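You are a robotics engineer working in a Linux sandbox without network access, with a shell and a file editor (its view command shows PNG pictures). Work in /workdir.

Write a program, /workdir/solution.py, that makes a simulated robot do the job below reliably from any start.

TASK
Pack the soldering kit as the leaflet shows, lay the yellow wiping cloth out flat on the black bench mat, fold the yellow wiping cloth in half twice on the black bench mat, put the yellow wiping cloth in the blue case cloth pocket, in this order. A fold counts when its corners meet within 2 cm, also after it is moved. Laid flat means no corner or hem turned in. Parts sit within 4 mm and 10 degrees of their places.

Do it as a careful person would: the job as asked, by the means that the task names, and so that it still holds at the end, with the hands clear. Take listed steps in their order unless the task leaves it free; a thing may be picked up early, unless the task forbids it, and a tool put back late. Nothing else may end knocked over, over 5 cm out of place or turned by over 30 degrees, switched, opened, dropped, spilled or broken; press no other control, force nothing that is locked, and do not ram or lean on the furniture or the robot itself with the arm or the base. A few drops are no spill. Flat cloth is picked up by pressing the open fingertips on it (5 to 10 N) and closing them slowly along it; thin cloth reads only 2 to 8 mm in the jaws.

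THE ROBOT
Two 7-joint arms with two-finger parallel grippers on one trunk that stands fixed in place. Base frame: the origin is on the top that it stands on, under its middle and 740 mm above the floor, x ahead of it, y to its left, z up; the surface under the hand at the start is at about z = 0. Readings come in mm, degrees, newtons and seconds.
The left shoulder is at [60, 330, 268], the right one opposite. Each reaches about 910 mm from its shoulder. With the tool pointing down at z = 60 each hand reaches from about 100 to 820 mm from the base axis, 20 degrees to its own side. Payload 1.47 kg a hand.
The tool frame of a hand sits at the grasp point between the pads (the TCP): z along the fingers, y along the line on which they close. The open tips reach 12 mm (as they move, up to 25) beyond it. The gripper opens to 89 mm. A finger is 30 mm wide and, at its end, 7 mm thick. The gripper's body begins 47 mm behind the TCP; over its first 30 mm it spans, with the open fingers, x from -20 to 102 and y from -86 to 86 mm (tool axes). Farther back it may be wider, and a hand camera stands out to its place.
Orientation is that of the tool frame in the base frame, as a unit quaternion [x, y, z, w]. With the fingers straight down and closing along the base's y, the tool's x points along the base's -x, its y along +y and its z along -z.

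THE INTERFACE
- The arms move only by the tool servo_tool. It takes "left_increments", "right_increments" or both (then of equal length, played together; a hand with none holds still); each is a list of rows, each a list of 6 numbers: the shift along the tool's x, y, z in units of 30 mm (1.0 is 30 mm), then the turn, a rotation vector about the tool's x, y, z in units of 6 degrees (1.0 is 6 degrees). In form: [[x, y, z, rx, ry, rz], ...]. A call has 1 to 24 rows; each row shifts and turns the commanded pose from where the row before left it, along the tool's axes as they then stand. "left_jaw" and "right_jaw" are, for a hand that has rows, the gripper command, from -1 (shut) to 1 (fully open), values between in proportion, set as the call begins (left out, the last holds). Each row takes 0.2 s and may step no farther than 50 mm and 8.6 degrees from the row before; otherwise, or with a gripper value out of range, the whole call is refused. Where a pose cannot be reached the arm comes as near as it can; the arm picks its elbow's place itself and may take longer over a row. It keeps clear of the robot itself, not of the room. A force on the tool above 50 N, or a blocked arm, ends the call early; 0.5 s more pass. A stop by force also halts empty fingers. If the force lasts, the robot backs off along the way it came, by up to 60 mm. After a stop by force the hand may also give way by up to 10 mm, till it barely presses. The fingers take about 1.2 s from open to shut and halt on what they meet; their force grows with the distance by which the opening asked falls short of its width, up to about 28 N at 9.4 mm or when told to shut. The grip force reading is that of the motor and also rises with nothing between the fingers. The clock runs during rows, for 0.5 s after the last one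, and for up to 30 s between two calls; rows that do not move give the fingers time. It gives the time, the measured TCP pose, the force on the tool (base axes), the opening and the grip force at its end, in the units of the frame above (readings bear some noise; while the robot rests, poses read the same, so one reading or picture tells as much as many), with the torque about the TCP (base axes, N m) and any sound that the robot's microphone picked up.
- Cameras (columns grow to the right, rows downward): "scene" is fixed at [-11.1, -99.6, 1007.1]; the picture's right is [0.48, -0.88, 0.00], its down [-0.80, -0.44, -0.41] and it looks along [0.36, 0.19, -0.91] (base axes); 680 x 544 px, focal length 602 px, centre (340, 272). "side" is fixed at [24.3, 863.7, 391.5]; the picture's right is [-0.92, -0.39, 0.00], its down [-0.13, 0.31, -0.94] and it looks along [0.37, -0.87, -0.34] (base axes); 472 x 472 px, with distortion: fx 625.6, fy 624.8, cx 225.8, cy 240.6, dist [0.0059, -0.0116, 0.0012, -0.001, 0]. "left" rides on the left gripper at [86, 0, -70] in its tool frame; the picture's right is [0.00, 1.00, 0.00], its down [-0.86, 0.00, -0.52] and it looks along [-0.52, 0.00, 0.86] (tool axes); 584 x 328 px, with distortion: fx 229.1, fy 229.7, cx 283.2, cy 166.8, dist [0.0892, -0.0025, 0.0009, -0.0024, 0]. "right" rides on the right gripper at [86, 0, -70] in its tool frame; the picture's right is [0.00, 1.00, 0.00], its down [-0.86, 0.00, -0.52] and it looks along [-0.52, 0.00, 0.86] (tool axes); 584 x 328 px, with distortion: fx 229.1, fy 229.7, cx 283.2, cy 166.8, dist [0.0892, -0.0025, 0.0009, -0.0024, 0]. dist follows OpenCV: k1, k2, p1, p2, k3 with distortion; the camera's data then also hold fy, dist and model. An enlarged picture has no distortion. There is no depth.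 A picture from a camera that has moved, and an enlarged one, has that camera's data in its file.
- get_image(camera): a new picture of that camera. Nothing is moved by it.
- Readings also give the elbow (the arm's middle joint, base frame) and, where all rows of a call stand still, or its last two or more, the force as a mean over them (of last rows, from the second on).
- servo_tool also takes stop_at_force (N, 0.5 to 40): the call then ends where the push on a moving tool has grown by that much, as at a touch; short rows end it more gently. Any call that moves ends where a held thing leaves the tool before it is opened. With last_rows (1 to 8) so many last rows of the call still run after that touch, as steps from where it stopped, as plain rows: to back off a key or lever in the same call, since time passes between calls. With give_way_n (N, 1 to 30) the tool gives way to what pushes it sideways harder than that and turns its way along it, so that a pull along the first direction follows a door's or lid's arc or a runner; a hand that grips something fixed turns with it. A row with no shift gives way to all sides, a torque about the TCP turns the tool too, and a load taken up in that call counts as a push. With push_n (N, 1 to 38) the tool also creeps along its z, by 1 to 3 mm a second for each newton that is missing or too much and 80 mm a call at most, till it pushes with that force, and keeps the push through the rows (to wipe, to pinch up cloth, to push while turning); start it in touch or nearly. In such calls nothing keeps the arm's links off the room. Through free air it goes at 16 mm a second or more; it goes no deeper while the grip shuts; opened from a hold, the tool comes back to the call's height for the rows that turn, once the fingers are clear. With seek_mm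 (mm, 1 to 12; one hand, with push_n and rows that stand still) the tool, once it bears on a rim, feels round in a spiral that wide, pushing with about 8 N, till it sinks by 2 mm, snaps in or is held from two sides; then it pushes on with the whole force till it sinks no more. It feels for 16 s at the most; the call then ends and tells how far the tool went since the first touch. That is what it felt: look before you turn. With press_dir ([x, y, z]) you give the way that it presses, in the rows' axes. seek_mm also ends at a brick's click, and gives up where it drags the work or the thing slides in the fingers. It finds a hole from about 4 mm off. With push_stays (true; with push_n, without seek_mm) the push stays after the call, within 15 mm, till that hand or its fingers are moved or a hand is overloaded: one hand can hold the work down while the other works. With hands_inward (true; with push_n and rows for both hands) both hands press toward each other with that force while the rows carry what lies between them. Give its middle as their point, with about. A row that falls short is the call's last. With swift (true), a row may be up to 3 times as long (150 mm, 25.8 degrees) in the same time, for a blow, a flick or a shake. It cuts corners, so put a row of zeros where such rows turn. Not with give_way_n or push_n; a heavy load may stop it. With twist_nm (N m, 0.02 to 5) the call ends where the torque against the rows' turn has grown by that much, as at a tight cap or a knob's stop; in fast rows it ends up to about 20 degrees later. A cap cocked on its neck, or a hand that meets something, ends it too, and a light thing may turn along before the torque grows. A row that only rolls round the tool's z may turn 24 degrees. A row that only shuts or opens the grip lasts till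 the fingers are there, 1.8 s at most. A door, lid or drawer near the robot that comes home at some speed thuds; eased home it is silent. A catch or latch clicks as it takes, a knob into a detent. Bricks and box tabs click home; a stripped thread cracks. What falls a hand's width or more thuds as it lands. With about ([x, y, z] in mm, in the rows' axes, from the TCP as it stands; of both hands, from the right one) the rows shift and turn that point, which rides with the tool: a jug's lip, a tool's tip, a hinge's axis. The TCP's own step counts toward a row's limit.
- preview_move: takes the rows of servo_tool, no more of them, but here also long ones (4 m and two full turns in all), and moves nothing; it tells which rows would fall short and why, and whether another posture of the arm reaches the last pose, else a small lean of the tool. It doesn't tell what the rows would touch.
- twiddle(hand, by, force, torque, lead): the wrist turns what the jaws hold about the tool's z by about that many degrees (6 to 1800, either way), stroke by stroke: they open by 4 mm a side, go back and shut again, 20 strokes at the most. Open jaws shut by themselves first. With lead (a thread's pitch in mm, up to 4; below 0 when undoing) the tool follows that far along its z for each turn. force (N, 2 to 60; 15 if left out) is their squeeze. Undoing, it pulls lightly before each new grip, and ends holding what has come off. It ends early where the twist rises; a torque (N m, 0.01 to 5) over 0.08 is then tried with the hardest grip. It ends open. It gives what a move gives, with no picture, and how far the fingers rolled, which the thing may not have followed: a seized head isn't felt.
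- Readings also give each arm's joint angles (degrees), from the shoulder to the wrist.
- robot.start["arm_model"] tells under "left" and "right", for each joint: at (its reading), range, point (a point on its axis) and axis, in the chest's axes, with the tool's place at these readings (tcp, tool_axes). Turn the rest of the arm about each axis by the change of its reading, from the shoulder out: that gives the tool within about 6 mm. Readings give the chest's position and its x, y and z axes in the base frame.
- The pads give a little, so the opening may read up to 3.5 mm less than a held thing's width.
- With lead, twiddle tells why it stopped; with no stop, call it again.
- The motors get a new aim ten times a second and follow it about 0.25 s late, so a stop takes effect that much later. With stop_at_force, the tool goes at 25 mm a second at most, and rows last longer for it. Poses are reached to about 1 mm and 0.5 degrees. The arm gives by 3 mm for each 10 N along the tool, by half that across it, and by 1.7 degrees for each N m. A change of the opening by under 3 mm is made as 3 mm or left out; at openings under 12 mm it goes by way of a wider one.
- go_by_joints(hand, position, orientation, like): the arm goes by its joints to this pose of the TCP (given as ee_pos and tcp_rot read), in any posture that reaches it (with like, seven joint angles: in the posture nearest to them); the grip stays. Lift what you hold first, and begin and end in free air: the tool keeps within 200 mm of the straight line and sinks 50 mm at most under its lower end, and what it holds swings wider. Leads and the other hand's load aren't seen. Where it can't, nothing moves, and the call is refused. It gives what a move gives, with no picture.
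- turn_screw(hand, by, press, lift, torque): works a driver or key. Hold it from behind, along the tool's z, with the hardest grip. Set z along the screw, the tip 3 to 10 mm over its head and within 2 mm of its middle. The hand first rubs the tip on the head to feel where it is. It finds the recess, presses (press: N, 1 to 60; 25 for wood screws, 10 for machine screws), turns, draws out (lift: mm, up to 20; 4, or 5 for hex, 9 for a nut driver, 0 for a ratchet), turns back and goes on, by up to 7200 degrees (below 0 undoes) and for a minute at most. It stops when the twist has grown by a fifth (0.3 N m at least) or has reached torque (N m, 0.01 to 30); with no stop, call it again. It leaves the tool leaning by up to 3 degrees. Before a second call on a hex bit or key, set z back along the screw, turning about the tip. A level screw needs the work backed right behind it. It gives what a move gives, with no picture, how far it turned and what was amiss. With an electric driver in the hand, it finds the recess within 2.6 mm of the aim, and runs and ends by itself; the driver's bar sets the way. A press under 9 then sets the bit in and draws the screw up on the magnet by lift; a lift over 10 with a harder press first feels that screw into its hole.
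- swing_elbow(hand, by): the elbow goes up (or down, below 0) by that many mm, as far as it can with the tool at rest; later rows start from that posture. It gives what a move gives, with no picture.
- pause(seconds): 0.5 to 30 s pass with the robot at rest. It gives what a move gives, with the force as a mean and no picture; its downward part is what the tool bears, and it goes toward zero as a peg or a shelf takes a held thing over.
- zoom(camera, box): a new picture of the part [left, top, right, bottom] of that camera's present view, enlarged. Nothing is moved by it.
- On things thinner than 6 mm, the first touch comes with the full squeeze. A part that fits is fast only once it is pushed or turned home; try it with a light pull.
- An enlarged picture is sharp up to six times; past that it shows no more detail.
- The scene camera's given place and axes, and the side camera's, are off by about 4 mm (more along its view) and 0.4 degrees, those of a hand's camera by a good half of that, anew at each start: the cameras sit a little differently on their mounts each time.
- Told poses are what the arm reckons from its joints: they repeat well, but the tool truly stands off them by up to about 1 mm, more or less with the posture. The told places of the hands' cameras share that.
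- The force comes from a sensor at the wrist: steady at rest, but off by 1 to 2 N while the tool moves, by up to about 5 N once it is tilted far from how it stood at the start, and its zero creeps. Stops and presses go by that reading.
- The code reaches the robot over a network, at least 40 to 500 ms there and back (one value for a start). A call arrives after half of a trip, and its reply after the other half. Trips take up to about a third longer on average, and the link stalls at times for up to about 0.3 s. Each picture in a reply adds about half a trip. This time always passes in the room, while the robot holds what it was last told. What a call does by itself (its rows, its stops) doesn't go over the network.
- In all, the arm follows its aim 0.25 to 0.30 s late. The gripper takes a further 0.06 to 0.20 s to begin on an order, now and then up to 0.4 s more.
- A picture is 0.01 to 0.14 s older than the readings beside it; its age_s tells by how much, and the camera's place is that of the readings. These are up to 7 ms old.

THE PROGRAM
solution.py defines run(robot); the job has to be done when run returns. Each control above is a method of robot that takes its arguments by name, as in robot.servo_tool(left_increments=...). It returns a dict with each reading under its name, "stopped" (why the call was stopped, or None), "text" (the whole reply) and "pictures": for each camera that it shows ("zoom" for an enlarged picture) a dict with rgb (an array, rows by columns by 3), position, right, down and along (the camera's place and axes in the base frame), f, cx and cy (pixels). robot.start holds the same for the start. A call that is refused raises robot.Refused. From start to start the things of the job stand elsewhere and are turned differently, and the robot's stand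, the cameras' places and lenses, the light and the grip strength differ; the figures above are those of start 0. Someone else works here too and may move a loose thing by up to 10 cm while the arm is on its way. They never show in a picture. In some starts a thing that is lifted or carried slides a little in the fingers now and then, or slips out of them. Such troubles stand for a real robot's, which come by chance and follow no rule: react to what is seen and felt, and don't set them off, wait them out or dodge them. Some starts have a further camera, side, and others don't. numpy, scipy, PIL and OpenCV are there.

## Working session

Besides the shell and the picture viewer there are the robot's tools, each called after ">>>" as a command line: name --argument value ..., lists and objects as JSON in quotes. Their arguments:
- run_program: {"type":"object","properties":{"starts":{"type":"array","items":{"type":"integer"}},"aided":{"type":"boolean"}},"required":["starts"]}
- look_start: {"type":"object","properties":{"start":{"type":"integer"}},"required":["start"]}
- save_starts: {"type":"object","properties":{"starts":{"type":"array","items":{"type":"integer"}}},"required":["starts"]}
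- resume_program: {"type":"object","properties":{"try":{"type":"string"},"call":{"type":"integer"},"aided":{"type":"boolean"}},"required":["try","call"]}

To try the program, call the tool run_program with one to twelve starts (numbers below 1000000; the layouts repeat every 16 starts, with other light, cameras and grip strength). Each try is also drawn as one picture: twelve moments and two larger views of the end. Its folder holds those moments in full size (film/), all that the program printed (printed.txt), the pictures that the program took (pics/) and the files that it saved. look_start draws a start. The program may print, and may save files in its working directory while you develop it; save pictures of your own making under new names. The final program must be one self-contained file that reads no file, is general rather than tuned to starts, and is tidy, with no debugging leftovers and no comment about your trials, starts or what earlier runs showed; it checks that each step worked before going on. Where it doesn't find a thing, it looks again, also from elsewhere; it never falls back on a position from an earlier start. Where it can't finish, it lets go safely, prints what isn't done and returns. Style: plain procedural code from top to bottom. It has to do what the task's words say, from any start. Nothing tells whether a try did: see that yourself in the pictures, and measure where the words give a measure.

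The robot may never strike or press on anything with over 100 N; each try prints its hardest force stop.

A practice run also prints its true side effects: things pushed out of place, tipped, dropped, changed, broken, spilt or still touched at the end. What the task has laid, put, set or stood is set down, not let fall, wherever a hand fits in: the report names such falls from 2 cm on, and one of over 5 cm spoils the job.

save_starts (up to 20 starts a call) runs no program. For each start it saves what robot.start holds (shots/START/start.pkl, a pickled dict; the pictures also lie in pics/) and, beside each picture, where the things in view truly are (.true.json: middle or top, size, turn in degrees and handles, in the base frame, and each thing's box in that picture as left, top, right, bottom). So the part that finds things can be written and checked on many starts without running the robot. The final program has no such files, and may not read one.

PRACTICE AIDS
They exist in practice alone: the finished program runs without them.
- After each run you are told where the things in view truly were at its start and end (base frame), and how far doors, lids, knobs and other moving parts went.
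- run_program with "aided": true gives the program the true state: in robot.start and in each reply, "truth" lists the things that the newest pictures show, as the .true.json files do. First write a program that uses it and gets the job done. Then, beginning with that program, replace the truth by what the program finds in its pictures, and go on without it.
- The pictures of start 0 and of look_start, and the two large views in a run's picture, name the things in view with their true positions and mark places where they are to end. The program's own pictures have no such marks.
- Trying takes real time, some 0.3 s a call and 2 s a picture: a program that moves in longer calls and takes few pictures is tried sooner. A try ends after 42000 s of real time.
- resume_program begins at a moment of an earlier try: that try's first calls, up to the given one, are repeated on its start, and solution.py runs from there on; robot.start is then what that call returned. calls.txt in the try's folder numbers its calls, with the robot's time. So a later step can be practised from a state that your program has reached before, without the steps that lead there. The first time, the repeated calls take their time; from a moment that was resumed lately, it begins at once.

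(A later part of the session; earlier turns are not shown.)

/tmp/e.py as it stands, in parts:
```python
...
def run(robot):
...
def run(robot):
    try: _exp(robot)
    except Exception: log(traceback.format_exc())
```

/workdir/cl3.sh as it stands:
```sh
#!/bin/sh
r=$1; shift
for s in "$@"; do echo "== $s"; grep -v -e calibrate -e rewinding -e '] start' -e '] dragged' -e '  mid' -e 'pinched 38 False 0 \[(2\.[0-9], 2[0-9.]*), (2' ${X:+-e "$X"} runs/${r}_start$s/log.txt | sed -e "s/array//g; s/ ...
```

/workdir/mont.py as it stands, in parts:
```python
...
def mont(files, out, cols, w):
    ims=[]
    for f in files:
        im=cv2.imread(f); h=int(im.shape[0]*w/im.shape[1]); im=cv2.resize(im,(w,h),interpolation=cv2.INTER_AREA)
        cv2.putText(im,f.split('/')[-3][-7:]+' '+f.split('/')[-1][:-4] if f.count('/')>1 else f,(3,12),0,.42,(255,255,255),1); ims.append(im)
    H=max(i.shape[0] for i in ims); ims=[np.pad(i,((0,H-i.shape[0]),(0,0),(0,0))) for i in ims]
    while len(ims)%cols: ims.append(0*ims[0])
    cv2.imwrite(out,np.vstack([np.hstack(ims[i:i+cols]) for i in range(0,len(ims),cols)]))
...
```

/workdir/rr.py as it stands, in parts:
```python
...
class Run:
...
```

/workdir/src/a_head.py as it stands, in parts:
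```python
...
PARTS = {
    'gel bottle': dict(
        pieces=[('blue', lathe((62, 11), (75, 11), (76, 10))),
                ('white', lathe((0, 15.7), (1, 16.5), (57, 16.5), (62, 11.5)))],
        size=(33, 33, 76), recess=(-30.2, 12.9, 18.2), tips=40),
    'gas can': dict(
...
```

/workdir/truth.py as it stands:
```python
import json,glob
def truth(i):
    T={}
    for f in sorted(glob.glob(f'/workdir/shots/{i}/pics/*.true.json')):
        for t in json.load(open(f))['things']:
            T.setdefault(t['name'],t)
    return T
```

View /workdir/v/a1.png

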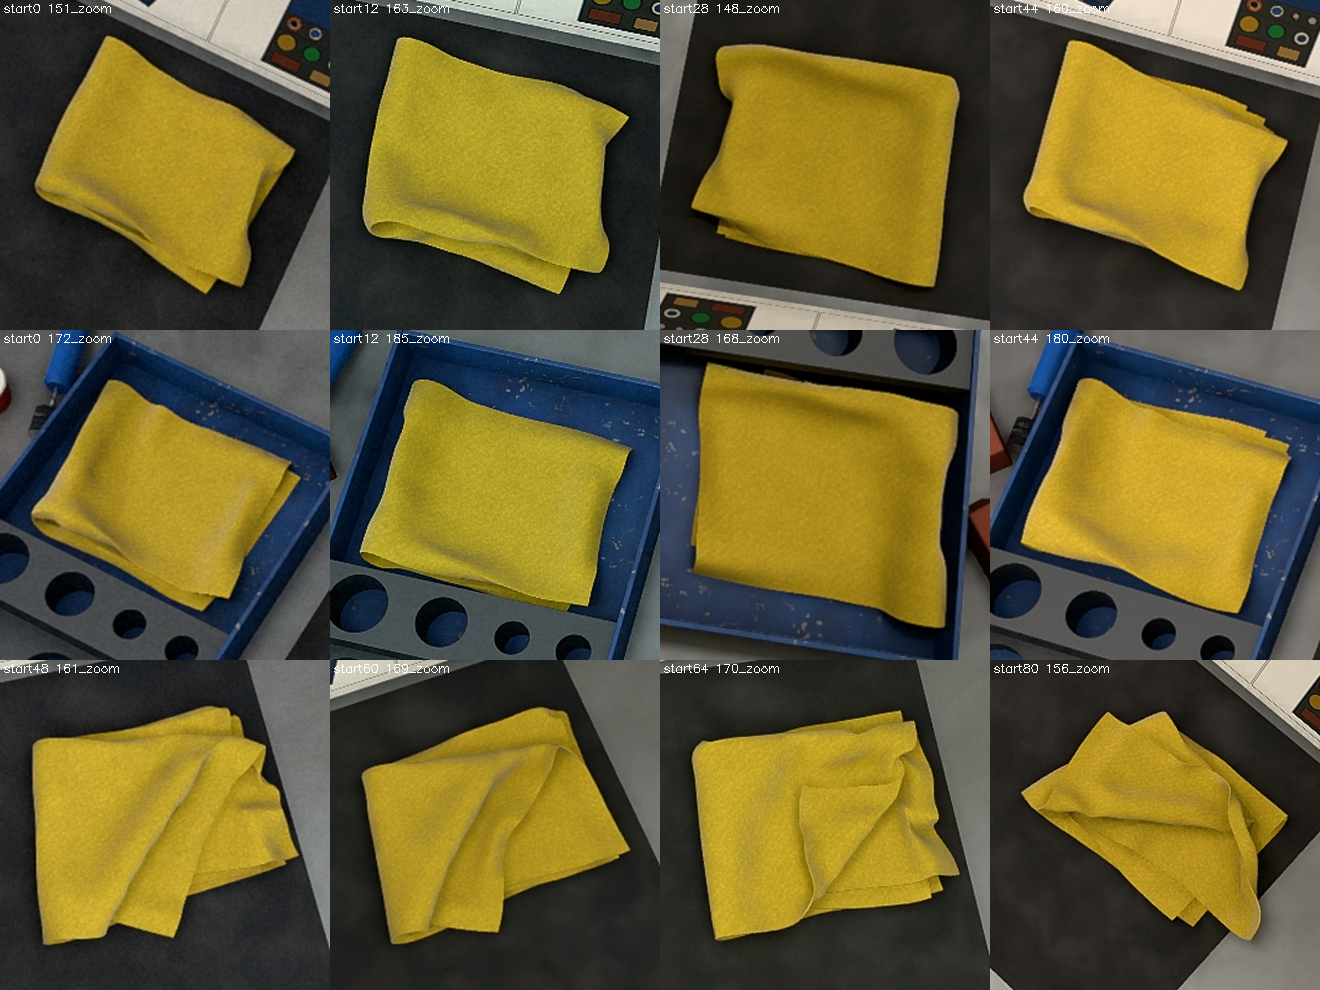

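```bash
cd /workdir
cat src/c_find.py src/e_look.py src/y_run.py
```

```text
# ---------------------------------------------------------------- finding things

BENCH_CORNER, BENCH_SIZE = np.array([60, -750]), np.array([560, 1500])


def find_pattern(view, colour, pattern, height):
    """The level pose at which a weight pattern (4 mm cells) best matches a colour."""
    image = mask(view, colour)
    corner = BENCH_CORNER - 200
    shape = tuple((BENCH_SIZE + 400) // 4)
    seen = bench_map(view, np.ones_like(image), corner, shape, 4, height)
    plan = bench_map(view, image - np.median(image), corner, shape, 4, height)
    middle = (np.array(pattern.shape[::-1]) - 1) / 2
    best = -np.inf, None
    for angle in range(-24, 25, 3):
        turned = cv2.warpAffine(pattern, cv2.getRotationMatrix2D(tuple(middle), angle, 1), pattern.shape[::-1])
        _, score, _, (column, row) = cv2.minMaxLoc(cv2.matchTemplate(plan * seen, turned, cv2.TM_CCORR))
        if score > best[0]:
            best = score, frame((*(corner + 4 * (np.array([row, column]) + middle[::-1])), 0), turn('z', angle))
    return best[1]


def pattern_cells(half):
    """The x and y of a pattern's cells, with room to turn it."""
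    axis = np.arange(-max(half) - 60, max(half) + 61, 4.0)
    return np.meshgrid(axis, axis, indexing='ij')


def find_case(view, solids=()):
    x, y = pattern_cells(CASE_HALF)
    inside = (np.abs(x) < CASE_HALF[0]) & (np.abs(y) < CASE_HALF[1])
    near = (np.abs(x) < CASE_HALF[0] + 24) & (np.abs(y) < CASE_HALF[1] + 24)
    blue = inside & (x > HIGH_FOAM_X[1])
    for part in PARTS.values():
        cx, cy, *half = part['recess']
        if len(half) == 1:
            blue |= np.hypot(x - cx, y - cy) < half[0]
        else:
            blue |= (np.abs(x - cx) < half[0]) & (np.abs(y - cy) < half[1])
    guess = find_pattern(view, 'blue', np.where(blue, 1, -1.0 * near).astype(np.float32), LOW_FOAM)
    pose, _, support = snap([view], case_edges(solids), guess, (20, 20, 3, .3, .3, 5), 12)
    return frame((*pose[:2, 3], 0), turn('z', heading(pose))), support


def find_mat(view):
    x, y = pattern_cells(MAT_HALF)
    depth = np.minimum(MAT_HALF[0] - np.abs(x), MAT_HALF[1] - np.abs(y))
    pattern = np.select([depth > 50, depth > 0, depth > -24], [.3, 1, -1], 0).astype(np.float32)
    guess = find_pattern(view, 'mat', pattern, MAT_TOP)
    edges = level_edges('black', *rectangle(0, 0, *MAT_HALF, MAT_TOP, 30))
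    pose, _, support = snap([view], edges, guess, (20, 20, 0, 0, 0, 5), 12)
    return pose, support


def likeness(view, name, poses):
    """For each pose, how well the part's colours fill its outline and end there."""
    ways = lathe((0, 1))[::2, :2]
    scores = []
    for colour, vertices in PARTS[name]['pieces']:
        vertices = vertices[::4] if len(vertices) > 8 else vertices
        world = np.einsum('pij,vj->pvi', poses[:, :3, :3], vertices) + poses[:, None, :3, 3]
        pixels = project(view, world)
        middle = pixels.mean(1, keepdims=True)
        axis = np.linalg.svd(pixels - middle, full_matrices=False)
        stretch = np.einsum('dk,pk,pkj->pdj', ways, 1 / (axis.S + 1e-6), axis.Vh)
        rim = np.take_along_axis(pixels, (stretch @ pixels.transpose(0, 2, 1)).argmax(2)[..., None], 1)
        rim = (rim + np.roll(rim, 2, 1)) / 2
        outer = rim + unit(stretch + np.roll(stretch, 2, 1)) * 6 * pixels_per_mm(view, world.mean(1))[:, None, None]
        inner = np.concatenate([middle + (rim - middle) * share for share in (.65, .87)], 1)
        image = mask(view, colour)
        score = np.clip(sample(image, inner).mean(1) - sample(image, outer).mean(1), -1, 1)
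        scores.append(score * in_view(view, middle[:, 0]))
    return scores[0] if len(scores) == 1 else .7 * scores[0] + .3 * np.mean(scores[1:], 0)


def postures(name, usual):
    """The rotations in which a part may rest: the usual one, or the others."""
    upright, lying = [np.eye(3)], [turn('y', 90)]
    if 'brush' in name:
        return lying if usual else []
    if usual:
        return upright
    return lying + [turn('y', 180)] if is_round(name) else lying + [turn('x', 90)]


def find_part(view, name, usual=True, area=None, floor=lambda places: MAT_TOP):
    """The part's pose and how sure that is (0 to 1). area tells which places to search."""
    colour, vertices = PARTS[name]['pieces'][0]
    best = None, 0.0
    for posture in postures(name, usual):
        level = frame((0, 0, -apply(frame(rotation=posture), hull_of(name))[:, 2].min()), posture)
        middle = apply(level, vertices.mean(0))
        places = lattice(*[np.arange(c, c + s, 3.0) for c, s in zip(BENCH_CORNER, BENCH_SIZE)], [middle[2]])
        if area is not None:
            places = places[area(places)]
        places[:, 2] += floor(places)
        pixels = project(view, places)
        seeds = in_view(view, pixels)
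        if colour in COLOURS:
            seeds &= sample(mask(view, colour), pixels) > .3
        places = places[seeds]
        if not len(places):
            continue
        spins = [0] if is_round(name) and abs(posture[2, 2]) > .5 else range(0, 360 if is_round(name) else 180, 12)
        poses = []
        for spin in spins:
            batch = np.repeat([frame(rotation=turn('z', spin)) @ frame(-middle) @ level], len(places), 0)
            batch[:, :3, 3] += places
            poses.append(batch)
        scores = np.concatenate([likeness(view, name, batch) for batch in poses])
        poses, centres = np.concatenate(poses), np.tile(places, (len(spins), 1))
        for _ in range(3):
            index = scores.argmax()
            if scores[index] < .2:
                break
            pose, sure = refit(view, name, poses[index], 5)
            if sure > best[1]:
                best = pose, sure
            scores[np.linalg.norm(centres - centres[index], axis=1) < 20] = 0
    return best


def refit(view, name, pose, reach):
    """Fits a resting part near a pose. Returns its pose and how sure that is."""
    level = np.abs(pose[2, :3]) < .5
    freedom = np.r_[10 * level, 10 * ~level]
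    if is_round(name):
        freedom[5] = 0
    pose, _, support = snap([view], part_edges(name), pose, freedom, reach)
    return pose, support * float(ramp(likeness(view, name, pose[None])[0], .3, .5))


# ---------------------------------------------------------------- looking

def take(job, camera, around=None):
    """A new view from a camera, enlarged around some points if they are given."""
    if around is None:
        picture = job['robot'].get_image(camera=camera)['pictures'][camera]
    else:
        whole = job['cameras'][camera]
        mounted = tool(job, camera) @ whole['pose'] if camera in HANDS else whole['pose']
        pixels, size = project(whole, around, mounted), np.array(whole['rgb'].shape[1::-1])
        half = np.minimum(max(*(np.ptp(pixels, axis=0) / size), 1 / 6), 1) * size / 2
        middle = np.clip((pixels.min(0) + pixels.max(0)) / 2, half, size - half)
        box = [int(value) for value in np.r_[middle - half, middle + half]]
        picture = job['robot'].zoom(camera=camera, box=box)['pictures']['zoom']
    return prepare(picture, job['gains'][camera], job['mounts'][camera])


def block_around(pose, half, height):
    return apply(pose, brick(2 * half[0], 2 * half[1], height))


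def hiding(job, hand=None):
    """The solids that may hide some of the case: the parts and a looking hand's fingers."""
    solids = [apply(pose, hull_of(name)) for name, pose in job['parts'].items()]
    if hand in HANDS:
        solids += list(apply(tool(job, hand), box_corners(hand_boxes(opening(job, hand))[:6])))
    return solids


def view_stance(hand, place, yaw, height):
    """A stance from which the hand's camera looks down on a place."""
    back = turn('z', yaw) @ [.4 * (height + 70) - 86, 0, 0]
    return np.r_[place[:2] - back[:2], height, yaw, 0, 0]


def survey_case(job):
    """Finds the case and the mat, and with the case sets the cameras' errors right."""
    park(job)
    scene = take(job, 'scene')
    (job['case'], case_support), (job['mat'], mat_support) = find_case(scene), find_mat(scene)
    for y in (300, 0, -300):
        if min(case_support, mat_support) > .35:
            break
        hand = 'left' if y >= 0 else 'right'
        move(job, {hand: np.array([230, y, 380, 0, 0, 0.0])})
        view = take(job, hand)
        job['case'], case_support = max((job['case'], case_support), find_case(view), key=lambda found: found[1])
        job['mat'], mat_support = max((job['mat'], mat_support), find_mat(view), key=lambda found: found[1])
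        park(job)
    if min(case_support, mat_support) < .25:
        raise Unfinished('the case or the mat was not found')

    foam = job['case'] @ frame((-80, 0, 0))
    views = []
    for yaw in (180, 90, 0):
        travel(job, 'left', view_stance('left', np.maximum(foam[:3, 3], [285, -np.inf, 0]), yaw, 175))
        views.append(take(job, 'left', block_around(foam, (105, 115), HIGH_FOAM)))
    guess = find_case(views[-1])[0]
    job['case'], mount, support = snap(views, case_edges(), guess, (20, 20, 0, 0, 0, 5), 10, (2, 2, 2, .2, .2, .2))
    if support < .6:
        raise Unfinished('the case could not be measured')
    job['mounts']['left'] = mount
    park(job)
    calibrate(job, 'scene', (4, 4, 6, .4, .4, .4))
    travel(job, 'right', (*apply(job['case'], (-50, -150, 170)), -90, 45, 0))
    calibrate(job, 'right', (2, 2, 2, .2, .2, .2))


def calibrate(job, camera, freedom):
    view = take(job, camera, block_around(job['case'] @ frame((-70, 0, 0)), (115, 115), HIGH_FOAM))
    _, mount, support = snap([view], case_edges(hiding(job, camera)), job['case'], (0,) * 6, 15, freedom)
    log('calibrate', camera, support, mount[:3, 3])
    if support > .25:
        job['mounts'][camera] = job['mounts'][camera] @ mount


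def loose(job):
    return [name for name in PARTS if name not in job['packed']]


def work_area(job):
    """A test for places where a loose part can be: on or near the mat, short of the leaflet."""
    def inside(places):
        x, y, _ = apply(np.linalg.inv(job['mat']), places).T
        return (x > -MAT_HALF[0] - 120) & (x < MAT_HALF[0] + 10) & (np.abs(y) < MAT_HALF[1] + 120)
    return inside


def track(job, view, name, area=None, least=.5):
    """Updates a part's pose from a view. Returns whether the view shows the part."""
    shown = name in job['parts'] and in_view(view, project(view, job['parts'][name][:3, 3]))
    pose, sure = refit(view, name, job['parts'][name], 5) if shown else (None, 0)
    if sure < .6:
        pose, sure = max((pose, sure), find_part(view, name, area=area or work_area(job)), key=lambda found: found[1])
    if sure > least:
        job['parts'][name] = pose
    return sure > least


def lookouts(job):
    """Views of the mat and of the case from the hands' cameras, taken one by one as they are asked for."""
    for hand, base, place, yaw in (('left', 'mat', (-70, 30), 90), ('right', 'mat', (-70, -60), -90),
                                   ('left', 'mat', (0, 0), 0), ('left', 'case', (0, 0), 90)):
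        park(job, [other(hand)])
        travel(job, hand, view_stance(hand, apply(job[base], (*place, 0)), yaw, 230))
        yield take(job, hand)


def survey_parts(job, names):
    """Finds the named parts, from the scene camera or else from the hands' cameras. Returns the missing ones."""
    park(job)
    view = take(job, 'scene', block_around(job['mat'] @ frame((-20, 0, 0)), np.add(MAT_HALF, 30), 60))
    job['mat'] = max((job['mat'], .3), find_mat(view), key=lambda found: found[1])[0]
    cloth = bench_map(view, mask(view, 'yellow'), BENCH_CORNER, tuple(BENCH_SIZE // 8), 8, 10) > .5
    cells = np.argwhere(cv2.morphologyEx(cloth.astype(np.uint8), cv2.MORPH_OPEN, np.ones((9, 9))))
    job['cloth'] = np.c_[cells * 8 + BENCH_CORNER, np.full(len(cells), 12)]
    missing = [name for name in names if not track(job, view, name)]
    for view in lookouts(job) if missing else ():
        missing = [name for name in missing if not track(job, view, name)]
        if not missing:
            break
    return missing

# ---------------------------------------------------------------- the job

def begin(robot):
    """What the program knows, as it stands at the start."""
    job = dict(robot=robot, reading=robot.start, gains={}, mounts={}, cameras={}, parts={}, packed=[],
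               cloth=np.empty((0, 3)))
    for camera in ('scene', *HANDS):
        picture = robot.start['pictures'][camera]
        job['gains'][camera], job['mounts'][camera] = white_gains(picture['rgb']), np.eye(4)
        whole = job['cameras'][camera] = prepare(picture, job['gains'][camera], np.eye(4))
        if camera in HANDS:
            whole['pose'] = np.linalg.inv(tool(job, camera)) @ whole['pose']
    return job


def run(robot):
    job = begin(robot)
    try:
        pack_kit(job)
    except Unfinished as problem:
        print('Not done:', problem)
    park(job)
    take(job, 'scene')
    pickle.dump({k: v for k, v in job.items() if k != 'robot'}, open('job.pkl', 'wb'))
```

```bash
cd /workdir; cat src/f_pack.py; cat rr.py t8.py dev.py
```

```text
# ---------------------------------------------------------------- packing the kit

HOVER = 60
GRIP_MARGIN = 14
RELEASE_MARGIN = 7
PROBES = ([(0, 0), (1.6, 0), (-1.6, 0)], [(0, 0), (0, 1.5), (0, -1.5)], [(0, 0), (3.2, 0), (-3.2, 0)])


def grips(name, lying):
    """The ways to hold a part: the tool's pose in the part's frame, the width and a cost."""
    x, y, _ = PARTS[name]['size']
    if not is_round(name):
        choices = [(90, tilt, x, abs(tilt) / 10) for tilt in (0, 20, -20)] + [(0, tilt, y, 5) for tilt in (0, 25)]
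    elif lying:
        choices = [(0, tilt, x, abs(tilt - 67) / 5) for tilt in (67, 75)]
    else:
        choices = [(0, tilt, x, abs(tilt) / 4) for tilt in (0, 12, 28)]
    for yaw, tilt, width, cost in choices:
        tip, sine, cosine = tip_reach(width), math.sin(math.radians(abs(tilt))), math.cos(math.radians(tilt))
        back = (tip - 9) * sine
        if lying:
            back = max(back, tip * sine + FINGER_HALF * cosine - (width / 2 - 2))
        height = PARTS[name]['tips'] + tip * cosine + FINGER_HALF * sine - (2 if tilt and not lying else 0)
        yield pose_of((*(turn('z', yaw) @ [back * np.sign(tilt), 0, height]), yaw, tilt, 0)), width, cost


def levelled(name, pose):
    """A lying round part's pose, spun about its axis till its x points up."""
    if not is_round(name) or abs(pose[2, 2]) > .5:
        return pose
    across = unit(np.cross(pose[:3, 2], [0, 0, 1]))
    return frame(pose[:3, 3], np.column_stack([np.cross(across, pose[:3, 2]), across, pose[:3, 2]]))


def spun(pose, spin):
    return pose @ frame(rotation=turn('z', spin))


def with_part(name, grip, width):
    """The hand's boxes and one around the part that it holds."""
    points = apply(np.linalg.inv(grip), hull_of(name))
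    return np.concatenate([hand_boxes(width), [[points.min(0), points.max(0)]]])


def wrist_cost(hand, goal):
    yaw = SIDE[hand] * goal[3]
    return math.inf if not -25 < yaw < 250 else max(0, 10 - yaw) / 15 + max(0, yaw - 110) / 60


def rise(name):
    """How far over its seat a part is held to be lined up."""
    return foam_top(name) - CASE_FLOOR + 14


def plan_transfer(job, name):
    """Chooses a hand, a grip and routes that take a part from where it is to its recess."""
    part, target = levelled(name, job['parts'][name]), seat(name, job['case'])
    lying = abs(part[2, 2]) < .5
    points = obstacles(job, but=name)
    spins = range(0, 360, 15 if is_round(name) else 180)
    options = []
    for grip, width, grip_cost in grips(name, lying):
        ends = []
        for pose, choices, margin in ((part, [0] if lying else spins, GRIP_MARGIN), (target, spins, RELEASE_MARGIN)):
            boxes = hand_boxes(min(width + margin, FULL_OPENING))
            near = points[points[:, 2] > foam_top(name)] if pose is target else points
            rooms = [(spin, min(gap(frame((0, 0, lift)) @ spun(pose, spin) @ grip, boxes, near) for lift in (8, 35)))
                     for spin in choices]
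            ends.append([(spin, 12 * max(0, 1 - room / 12) ** 2) for spin, room in rooms if room > 1.5])
        for hand in HANDS:
            for pick_spin, pick_cost in ends[0]:
                pick = stance_of(spun(part, pick_spin) @ grip, hand)
                for place_spin, place_cost in ends[1]:
                    place = stance_of(spun(target, place_spin) @ grip, hand)
                    cost = (grip_cost + pick_cost + place_cost + wrist_cost(hand, pick) + wrist_cost(hand, place)
                            + abs(pick[3] - place[3]) / 150 + (stance(job, hand)[2] > 350))
                    for end in (pick, place):
                        wrist = apply(pose_of(end), [0, 0, -250])
                        stretch = np.hypot(wrist[0] - 60, wrist[1] - 330 * SIDE[hand])
                        cost += max(0, stretch - 640) / 12 + max(0, 190 - stretch) / 25
                    if lying:
                        cost += 4 * (1 - pose_of(place)[1, 2] * -SIDE[hand])
                    options.append(dict(cost=cost, hand=hand, grip=grip, width=width, pick=pick, place=place,
                                        pick_spin=pick_spin, place_spin=place_spin))
    options = sorted((plan for plan in options if plan['cost'] < math.inf), key=lambda plan: plan['cost'])
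    for hand in dict.fromkeys(plan['hand'] for plan in options):
        park(job, [other(hand)])
        plan = first_workable(job, name, [plan for plan in options if plan['hand'] == hand])
        if plan:
            return {**plan, 'lying': lying}
    return None


def first_workable(job, name, options):
    """The first of one hand's options that its arm can carry out, with its routes."""
    approaches, beyond = {}, set()
    vias = apply(job['case'], [(x, -CASE_HALF[1] - 45, 0) for x in (-140, 60)])[:, :2]
    for plan in options:
        hand, pick, place = plan['hand'], plan['pick'], plan['place']
        start, end = [tuple(np.round(each)) for each in (pick, place)]
        if end in beyond or len(beyond) + len(approaches) > 12:
            continue
        if start not in approaches:
            boxes = hand_boxes(min(plan['width'] + GRIP_MARGIN, FULL_OPENING))
            ways = routes(hand, stance(job, hand), pick + HOVER * UP, boxes, obstacles(job))
            approaches[start] = first_in_reach(job, hand, ways, after=[pick])
        if approaches[start]:
            boxes = with_part(name, plan['grip'], plan['width'])
            ways = routes(hand, pick, place + rise(name) * UP, boxes, obstacles(job, but=name), vias)
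            carry = first_in_reach(job, hand, ways, [*approaches[start], pick], [place])
            if carry:
                return {**plan, 'approach': approaches[start], 'carry': carry}
            beyond.add(end)
    return None


def pick_up(job, name, plan):
    """Goes to the part, looks at it once more and grips it. Returns whether it is held."""
    hand, width = plan['hand'], plan['width']
    spread = min(width + GRIP_MARGIN, FULL_OPENING)
    set_jaws(job, {hand: spread})
    go_along(job, hand, plan['approach'])
    view = take(job, hand)
    if not track(job, view, name):
        del job['parts'][name]
        return False
    for each in loose(job):
        if each != name:
            track(job, view, each, lambda places: np.linalg.norm(places[:, :2] - plan['pick'][:2], axis=1) < 130)
    part = levelled(name, job['parts'][name])
    spins = [plan['pick_spin']] if is_round(name) else (0, 180)
    pick = min((stance_of(spun(part, spin) @ plan['grip'], hand) for spin in spins),
               key=lambda each: abs(each[3] - plan['pick'][3]))
    room = gap(pose_of(pick + 8 * UP), hand_boxes(spread), obstacles(job, but=name))
    if np.abs(pick - plan['pick']).max() > 15 or room < .5:
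        return False
    move(job, {hand: pick + (HOVER - 5) * UP})
    stopped = move(job, {hand: pick}, stop_at_force=6)
    there, sure = refit(close_view(job, hand, name, part), name, part, 5)
    log('  before grip', bool(stopped), sure, (there - part)[:3, 3])
    if stopped or sure < .2 or np.linalg.norm((there - part)[:3, 3]) > 4:
        move(job, {hand: pick + HOVER * UP})
        return False
    set_jaws(job, {hand: width - 11})
    if not holds(job, hand, width):
        set_jaws(job, {hand: spread})
        move(job, {hand: pick + HOVER * UP})
        return False
    part = tool(job, hand) @ np.linalg.inv(plan['grip'])
    part[2, 3] = job['parts'][name][2, 3]
    fitted, sure = refit(close_view(job, hand, name, part), name, part, 2.5)
    log('  gripped', sure, np.linalg.inv(part)[:3] @ fitted[:, 3], opening(job, hand))
    plan['grip'] = np.linalg.inv(fitted if sure > .3 else part) @ tool(job, hand)
    return True


def holds(job, hand, width):
    return -5 < opening(job, hand) - width < 3


def close_view(job, hand, name, pose):
    size = np.array(PARTS[name]['size'])
    return take(job, hand, block_around(pose, size[:2] / 2 + 14, size[2]))


def measure_in_hand(job, name, plan):
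    """The tool's pose in the held part's frame, allowing for a slide and a swing between the pads."""
    hand, grip = plan['hand'], plan['grip']
    expected = tool(job, hand) @ np.linalg.inv(grip)
    view = close_view(job, hand, name, expected)
    across = unit(grip[:3, 1] * [1, 1, 0])
    pads = frame(apply(grip, (0, 0, 8)), np.column_stack([np.cross(across, [0, 0, 1]), across, [0, 0, 1]]))
    slips = lattice(range(-9, 10, 3) if plan['lying'] else [0], [0], range(-21, 10, 3), [0], range(-30, 31, 5), [0])
    poses = np.array([expected @ pads @ nudge(step) @ np.linalg.inv(pads) for step in slips])
    slipped = poses[(likeness(view, name, poses) - .002 * np.abs(slips).sum(1)).argmax()]
    freedom = (2, .3, 2, 0, 1.5, 0) if plan['lying'] else (.15, .15, 1.5, 0, .5, 0)
    fits = [snap([view], part_edges(name), guess, freedom, 3.5, pivot=pads) for guess in (expected, slipped)]
    part, _, support = fits[fits[1][2] > fits[0][2] + .1]
    for fit in fits:
        step = np.linalg.inv(pads) @ np.linalg.inv(expected) @ fit[0] @ pads
        log('  in hand', fit[2], step[:3, 3], Rotation.from_matrix(step[:3, :3]).as_rotvec(degrees=True), 'at', apply(fit[0], (0, 0, PARTS[name]['size'][2] / 2)))
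    return np.linalg.inv(part) @ tool(job, hand) if support > .3 else grip


def creep(job, hand, goal, force):
    """Goes slowly to a stance, till the hand meets something."""
    here = stance(job, hand)
    count = math.ceil(np.linalg.norm((goal - here)[:3]) / 2 + .01)
    return follow(job, {hand: np.linspace(here, goal, count + 1)[1:]}, stop_at_force=force)


def lower_in(job, hand, goal, depth, offsets):
    """Feels for the recess at these offsets from a stance that lies depth below its rim, and goes in."""
    for offset in offsets:
        aim = goal + np.r_[turn('z', goal[3])[:2, :2] @ offset, 0, 0, 0, 0]
        move(job, {hand: aim + (depth + 5) * UP}, 60)
        if not creep(job, hand, aim + max(depth - 6, 0) * UP, 3):
            stopped = move(job, {hand: aim}, stop_at_force=7)
            log('  lowered', offset, bool(stopped), stance(job, hand) - aim, job['reading'][hand + '_force'])
            if stance(job, hand)[2] < aim[2] + depth / 4:
                return True
        log('  rim', offset, stance(job, hand) - aim - depth * UP, job['reading'][hand + '_force'], job['reading'][hand + '_ft_torque'])
        move(job, {hand: np.r_[stance(job, hand)[:2], aim[2] + depth + 5, aim[3:]]}, 60)
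    return False


def put_in(job, name, plan):
    """Lines the held part up with its recess, lowers it and lets go. Returns whether it went in."""
    hand, width = plan['hand'], plan['width']
    for offsets in PROBES:
        plan['grip'] = measure_in_hand(job, name, plan)
        job['parts'][name] = tool(job, hand) @ np.linalg.inv(plan['grip'])
        view = take(job, hand)
        case, _, support = snap([view], case_edges(hiding(job, hand)), job['case'], (4, 4, 1.5, .2, .2, 1), 5)
        log('  case', support, case[:3, 3] - job['case'][:3, 3])
        goal = stance_of(spun(seat(name, case), plan['place_spin']) @ plan['grip'], hand)
        tips = apply(pose_of(goal), box_corners(hand_boxes(width + RELEASE_MARGIN)[[0, 3]]))[..., 2].min()
        short = max(0, foam_top(name) + case[2, 3] + 3 - tips)
        above = np.r_[goal[:2], stance(job, hand)[2], goal[3:]]
        went_in = lower_in(job, hand, goal + short * UP, foam_top(name) - CASE_FLOOR - short, offsets)
        if not holds(job, hand, width):
            return False
        if went_in:
            set_jaws(job, {hand: width + RELEASE_MARGIN})
            job['parts'][name] = seat(name, job['case'])
            move(job, {hand: withdrawn(job, name, hand)}, 100)
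            log('  seated', *sits(job, take(job, hand), name))
            return True
        move(job, {hand: above})
    return False


def withdrawn(job, name, hand):
    """The stance that frees the open fingers from a part that stands in its recess."""
    here = stance(job, hand)
    if here[4] > 45:
        return here + np.r_[-45 * tool(job, hand)[:3, 2], 0, 0, 0]
    return here + (PARTS[name]['size'][2] - PARTS[name]['tips'] + 15) * UP


def sits(job, view, name):
    """Whether a view shows the part in its recess."""
    target = seat(name, job['case'])
    pose, _, support = snap([view], part_edges(name), target, (2, 2, 2, 2, 2, 0), 3.5)
    top = (0, 0, PARTS[name]['size'][2])
    return support, apply(pose, top) - apply(target, top), likeness(view, name, pose[None])[0]


def put_back(job, name, plan):
    """Sets the held part down where it was taken from."""
    hand = plan['hand']
    goal = stance_of(plan['rest'] @ plan['grip'], hand)
    boxes = with_part(name, plan['grip'], plan['width'])
    way = route(stance(job, hand), goal + 25 * UP, boxes, obstacles(job, but=name))
    go_along(job, hand, way, 150)
    creep(job, hand, goal - 10 * UP, 4)
    set_jaws(job, {hand: plan['width'] + GRIP_MARGIN})
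    move(job, {hand: stance(job, hand) + HOVER * UP})


def pack_part(job, name):
    for _ in range(6):
        if name not in job['parts'] and survey_parts(job, [name]):
            continue
        plan = plan_transfer(job, name)
        if plan is None:
            log('NO WAY', name)
            return
        log(name, plan['hand'], round(plan['cost'], 1), plan['pick'], plan['place'], [round(way[2]) for way in plan['carry']])
        if not pick_up(job, name, plan):
            log('  not picked', job['reading']['stopped'], opening(job, plan['hand']))
            continue
        hand = plan['hand']
        plan['rest'] = tool(job, hand) @ np.linalg.inv(plan['grip'])
        carry = [np.r_[stance(job, hand)[:2], plan['carry'][0][2], stance(job, hand)[3:]]] + plan['carry'][1:]
        stopped = go_along(job, hand, carry, 150)
        log('  carried', stopped, opening(job, hand))
        if not stopped and holds(job, hand, plan['width']) and put_in(job, name, plan):
            job['packed'].append(name)
            return
        log('LOST', name, opening(job, hand), stance(job, hand))
        if holds(job, hand, plan['width']):
            put_back(job, name, plan)
        del job['parts'][name]
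    log('NOT PACKED', name)


def pack_kit(job):
    survey_case(job)
    log('case', job['case'][:3, 3], heading(job['case']), [m[:3, 3] for m in job['mounts'].values()])
    log('missing', survey_parts(job, list(PARTS)))
    for name in PARTS:
        pack_part(job, name)

# replay helpers: the pictures, truths and calibrations of a run
from dev import *
import re,ast,os
def log(*a): pass
import dev; dev.log=log
class Run:
    def __init__(s,d):
        s.d=d=d if '/' in d else 'runs/'+d
        s.T={int(l.split(' ',1)[0]):{t[0]:t[1:] for t in ast.literal_eval(l.split(' ',1)[1])} for l in open(d+'/truth.txt')} if os.path.exists(d+'/truth.txt') else {}
        calls=[(int(l.split()[0][1:]),re.search(r"'camera': '(\w+)'",l).group(1)) for l in open(d+'/spy.txt') if l.split()[1] in('get_image','zoom')]
        fs=[f[:-4] for f in sorted(glob.glob(d+'/pics/*.png'),key=lambda f:int(os.path.basename(f).split('_')[0])) if '/000_' not in f]
        s.pics={n:(c,f) for (n,c),f in zip(calls,fs)}
        s.g={c:white_gains(loadpic(d+'/pics/000_'+c)['rgb']) for c in('scene','left','right')}
        s.m={c:np.eye(4) for c in s.g}
        s.log=[(int(re.search(r'#(\d+)',l).group(1)),l.split('] ',1)[1].rstrip()) for l in open(d+'/log.txt') if l.startswith('[')]
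        if os.path.exists(d+'/mounts.pkl'): s.m,s.case=lp(d+'/mounts.pkl')
    def view(s,n):
        c,f=s.pics[n]; return prepare(loadpic(f),s.g[c],s.m[c])
    def calibrate(s):
        ns=[n for n,(c,f) in s.pics.items() if 'zoom' in f][:5]
        vs=[s.view(n) for n in ns[:3]]
        s.case,s.m['left'],_=snap(vs,case_edges(),find_case(vs[-1])[0],(20,20,0,0,0,5),10,(2,2,2,.2,.2,.2))
        _,s.m['scene'],_=snap([s.view(ns[3])],case_edges(),s.case,(0,)*6,15,(4,4,6,.4,.4,.4))
        _,s.m['right'],_=snap([s.view(ns[4])],case_edges(),s.case,(0,)*6,15,(2,2,2,.2,.2,.2))
        pickle.dump((s.m,s.case),open(s.d+'/mounts.pkl','wb'))
    def true(s,n,name):
        t=s.T.get(n,{}).get(TRUE[name])
        return t and truepose(name,dict(centre=t[0],yaw=t[1]))
from dev import *
import re,sys,ast
from collections import defaultdict
E=defaultdict(list)
for d in sorted(glob.glob('runs/%s_start*'%sys.argv[1])):
    T={int(l.split(' ',1)[0]):{t[0]:t[1:] for t in ast.literal_eval(l.split(' ',1)[1])} for l in open(d+'/truth.txt')}
    name=None;last=None
    for l in open(d+'/log.txt'):
        n=int(re.search(r'#(\d+)',l).group(1)); body=l.split('] ',1)[1]
        for p in PARTS:
            if body.startswith(p): name=p; hand=body.split()[2]; yaw=float(re.findall(r'\[([^\]]*)\]',body)[1].split()[3])
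        if 'in hand' in body and n!=last:
            last=n
            est=np.array(re.findall(r'\[([^\]]*)\]',body)[2].split(),float)
            t=T.get(n,{}).get(TRUE[name]) or T.get(n+1,{}).get(TRUE[name])
            if t: E[name].append((d[14:],hand[0],round(yaw),np.round(est-t[0],1).tolist(),t[1],t[2]))
for k,v in E.items():
    print(k,np.mean([x[3] for x in v],0)); print('   ',*['%s%s%d%s'%x[:4]+(' %d/%d'%x[4:] if 'o' in k[:1] or 'ab' in k[:2] else ' t%d'%x[5]) for x in v])
# offline helpers on top of the program's own sources
import glob, pickle, json
for _f in sorted(glob.glob('/workdir/src/[a-y]_*.py')): exec(compile(open(_f).read(),_f,'exec'))
from truth import truth
from vis0 import tile, save, lp, loadpic
np.set_printoptions(precision=2,suppress=True,linewidth=160)
TRUE={'gel bottle':'heat gel bottle','gas can':'orange gas can','red brush':'red fitting brush','blue brush':'blue fitting brush','tape spool':'red tape spool','solder reel':'green solder reel','flux tin':'small flux tin','olive box':'small olive box','abrasive block':'brown abrasive block'}
def truepose(n,t):
    h=PARTS[n]['size'][2]
    if 'brush' in n: R=turn('z',t['yaw']+90)@turn('y',-90)
    else: R=turn('z',t['yaw']-90)
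    return frame(t['centre'],R)@frame((0,0,-h/2))
def overlay(view,edges,pose,im=None,col=(0,255,255)):
    im=np.clip(view['rgb'],0,255).astype(np.uint8) if im is None else im
    for c,P,N in edges(view,pose):
        for u,v in project(view,apply(pose,P)): cv2.circle(im,(int((u-.5)*8),int((v-.5)*8)),6,col,-1,cv2.LINE_AA,3)
    return im
```

```bash
cd /workdir; ls runs | grep 011; grep -v -e calibrate -e '  case' -e 'before grip' -e carried -e rewinding runs/011_start0/log.txt | sed 's/  */ /g; s/^\[[^#]*//' | cut -c1-150 | sed -n 3,48p; cat mont.py
```

```text
011_start0
011_start10
011_start11
011_start12
011_start13
011_start14
011_start2
011_start3
011_start5
011_start8
#23] gel bottle left 1.0 [418.8 151.5 66.5 45. 0. 0. ] [315.6 342.3 68.5 45. 0. 0. ] [126, 126, 114]
#32] gripped 0.64 [-0.3 -1. 0. ] 32.0
#36] in hand 0.68 [0.1 0.2 0.3] [-0. -0.2 -0. ] at [315.9 341.1 88.5]
#36] in hand 0.68 [0.1 0.2 0.3] [-0. -0.2 -0. ] at [315.9 341.1 88.5]
#40] lowered (0, 0) False [-0.1 0.1 0.2 -0. -0. -0.4] [-0.8, -0.2, 3.3]
#43] seated 0.61 [-1.6 -1.7 2.7] 0.5415883
#45] gas can left 0.0 [416.3 -84.8 80.9 45. 0. 0. ] [315.6 403.3 82.9 45. 0. 0. ] [177, 177, 129]
#55] gripped 0.44 [-0.4 -0.9 -0. ] 40.0
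#59] in hand 0.54 [ 0.1 -0.1 -1.1] [ 0. -0.3 0. ] at [316.5 402.5 100.8]
#59] in hand 0.31 [-0.2 -0.3 -4.4] [-0. 8.2 0. ] at [314.5 400.2 97.7]
#63] lowered (0, 0) False [-0.3 0.2 0.2 0. -0.1 0.2] [0.0, -0.4, -0.7]
#66] seated 0.74 [-2.4 -0.7 1.8] 0.67800903
#70] red brush right 2.5 [259.2 80.9 32.8 -2.9 -23. 0. ] [315.6 271.4 67.6 -90. 67. 0. ] [138, 138, 114]
#79] gripped 0.43 [ 0. 1.1 -0. ] 22.1
#84] in hand 0.31 [ 0.4 -0.2 1.1] [ 0. -0. 0.] at [316.9 291. 110.7]
#84] in hand 0.43 [-0.5 0.1 -0. ] [ 0. 24.8 0. ] at [317.1 290.9 115.1]
#87] rim (0, 0) [-1. 0.6 1.4 0.2 0.1 -0.1] [0.1, 0.9, 0.6] [-0.09, -0.03, -0.02]
#90] rim (1.6, 0) [ 0.1 0.8 1.4 -0.4 0.1 0. ] [0.6, 0.7, 0.7] [-0.11, 0.02, 0.03]
#93] rim (-1.6, 0) [ 0.3 0.8 1.6 0.2 -0.4 0.3] [0.2, 0.8, 0.7] [-0.1, -0.01, 0.0]
#96] in hand 0.29 [-3.1 0. 3.7] [ 0. -1. -0.] at [314.8 294.6 110.6]
#96] in hand 0.27 [ 4.6 -0.1 11.6] [ 0. 1.2 -0. ] at [314.7 287. 119.1]
#99] rim (0, 0) [ 0.7 0.5 1.2 -0.1 0. 0.1] [0.1, 0.5, 0.7] [-0.09, -0.03, -0.01]
#102] rim (0, 1.5) [ 0.4 0.1 1.3 -0.2 -0. 0.1] [0.2, 0.6, 0.5] [-0.06, -0.01, 0.01]
#105] rim (0, -1.5) [ 0.8 0.2 1.1 -0.2 -0.1 0. ] [0.0, 0.6, 0.5] [-0.06, 0.01, 0.01]
#108] in hand 0.27 [-1.6 0. 2.6] [ 0. -0.4 -0. ] at [315.5 292.4 109.5]
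#108] in hand 0.17 [ 4.8 0.2 10.2] [-0. 1.1 -0. ] at [315.6 286.1 117.5]
#111] rim (0, 0) [ 0.5 0.4 1.1 -0.1 0.2 -0.1] [0.1, 0.2, 0.6] [-0.08, -0.01, -0.01]
#114] rim (3.2, 0) [-0.1 0.2 1.1 -0.3 0.3 -0.1] [0.2, 0.9, 0.3] [-0.07, 0.0, 0.01]
#117] rim (-3.2, 0) [ 0.3 0.2 1. -0. -0.2 0.1] [0.1, 0.8, 0.5] [-0.1, -0.01, 0.0]
#119] LOST red brush 22.1 [313.9 272. 113.5 -90.1 42.1 -0.6]
#132] red brush right 2.6 [273.1 90.7 32.8 -1.4 -23. 0. ] [315.6 271.4 67.6 -90. 67. 0. ] [138, 138, 114]
#141] gripped 0.38 [0. 0.8 0.3] 22.1
#146] in hand 0.36 [-0.5 0. 0.7] [-0. -0.8 -0. ] at [314.7 292. 110.5]
#146] in hand 0.53 [-4.4 -0.1 -0. ] [ 0. 28.7 0. ] at [314.5 294.3 116.1]
#149] rim (0, 0) [ 0.6 0.3 0.1 -0.1 -0.1 -0.2] [0.1, 0.5, 0.4] [-0.04, 0.01, 0.01]
#152] rim (1.6, 0) [ 0.6 0.5 0.1 -0.1 -0. 0. ] [0.2, 0.3, 0.8] [-0.07, 0.04, 0.02]
#155] rim (-1.6, 0) [0.7 0.6 0.3 0.4 0. 0.1] [0.1, 0.6, 0.5] [-0.06, -0.01, 0.0]
#158] in hand 0.37 [-0.4 0. 1. ] [ 0. -0.1 -0. ] at [315.7 291.5 105.9]
#158] in hand 0.36 [ 3.8 -0.3 7. ] [ 0. 3.4 -0. ] at [315.3 287.3 113. ]
#161] rim (0, 0) [-0.6 0.7 -0.2 0.3 -0.1 -0.1] [0.0, 0.4, 0.9] [-0.06, -0.02, -0.01]
#164] rim (0, 1.5) [ 0.2 -0.1 -0.1 -0.2 -0.1 -0.1] [0.4, 0.3, 0.6] [-0.02, 0.0, 0.01]
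#167] rim (0, -1.5) [ 0.8 0.3 -0.1 0.1 -0.4 -0.1] [0.2, 0.4, 0.7] [-0.05, 0.02, 0.01]
#170] in hand 0.3 [ 0.4 -0.5 -0.7] [-0. 0.1 -0. ] at [315.2 290.9 105.5]
#170] in hand 0.2 [ 3.7 -0. 0.1] [-0. 0.4 -0. ] at [315.6 287.6 106.4]
#173] rim (0, 0) [-0.6 0.3 0. 0. -0.3 -0.1] [0.4, 0.3, 0.8] [-0.06, 0.02, 0.02]
#176] rim (3.2, 0) [ 0.3 0.4 -0.1 -0. -0.1 0.2] [0.2, 0.2, 0.6] [-0.04, 0.0, 0.0]
import sys, glob, cv2, numpy as np
def mont(files, out, cols, w):
    ims=[]
    for f in files:
        im=cv2.imread(f); h=int(im.shape[0]*w/im.shape[1]); im=cv2.resize(im,(w,h),interpolation=cv2.INTER_AREA)
        cv2.putText(im,f.split('/')[-3][-7:]+' '+f.split('/')[-1][:-4] if f.count('/')>1 else f,(3,12),0,.42,(255,255,255),1); ims.append(im)
    H=max(i.shape[0] for i in ims); ims=[np.pad(i,((0,H-i.shape[0]),(0,0),(0,0))) for i in ims]
    while len(ims)%cols: ims.append(0*ims[0])
    cv2.imwrite(out,np.vstack([np.hstack(ims[i:i+cols]) for i in range(0,len(ims),cols)]))
if __name__=='__main__':
    mont(sys.argv[4:],sys.argv[1],int(sys.argv[2]),int(sys.argv[3]))
```

```bash
cd /workdir; cat > t23.py <<'E'
from rr import *
def pairs(run):
    name=None; out=[]; g=None; last=None
    for n,l in run.log:
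        for p in PARTS:
            if l.startswith(p): name=p
        if 'gripped' in l: g=n; last=None
        if 'in hand' in l and last is None: last=n; out.append((name,g,n))
    return out
if __name__=='__main__':
    from mont import mont
    r=Run('011_start3'); P=pairs(r); fs=[]
    for name,g,n in P:
        if name in('blue brush','tape spool','olive box'): continue
        fs+=[r.pics[g][1]+'.png',r.pics[n][1]+'.png']
    mont(fs,'v/a1.png',4,400)
E
python3 t23.py
```

```text
(no output)
```

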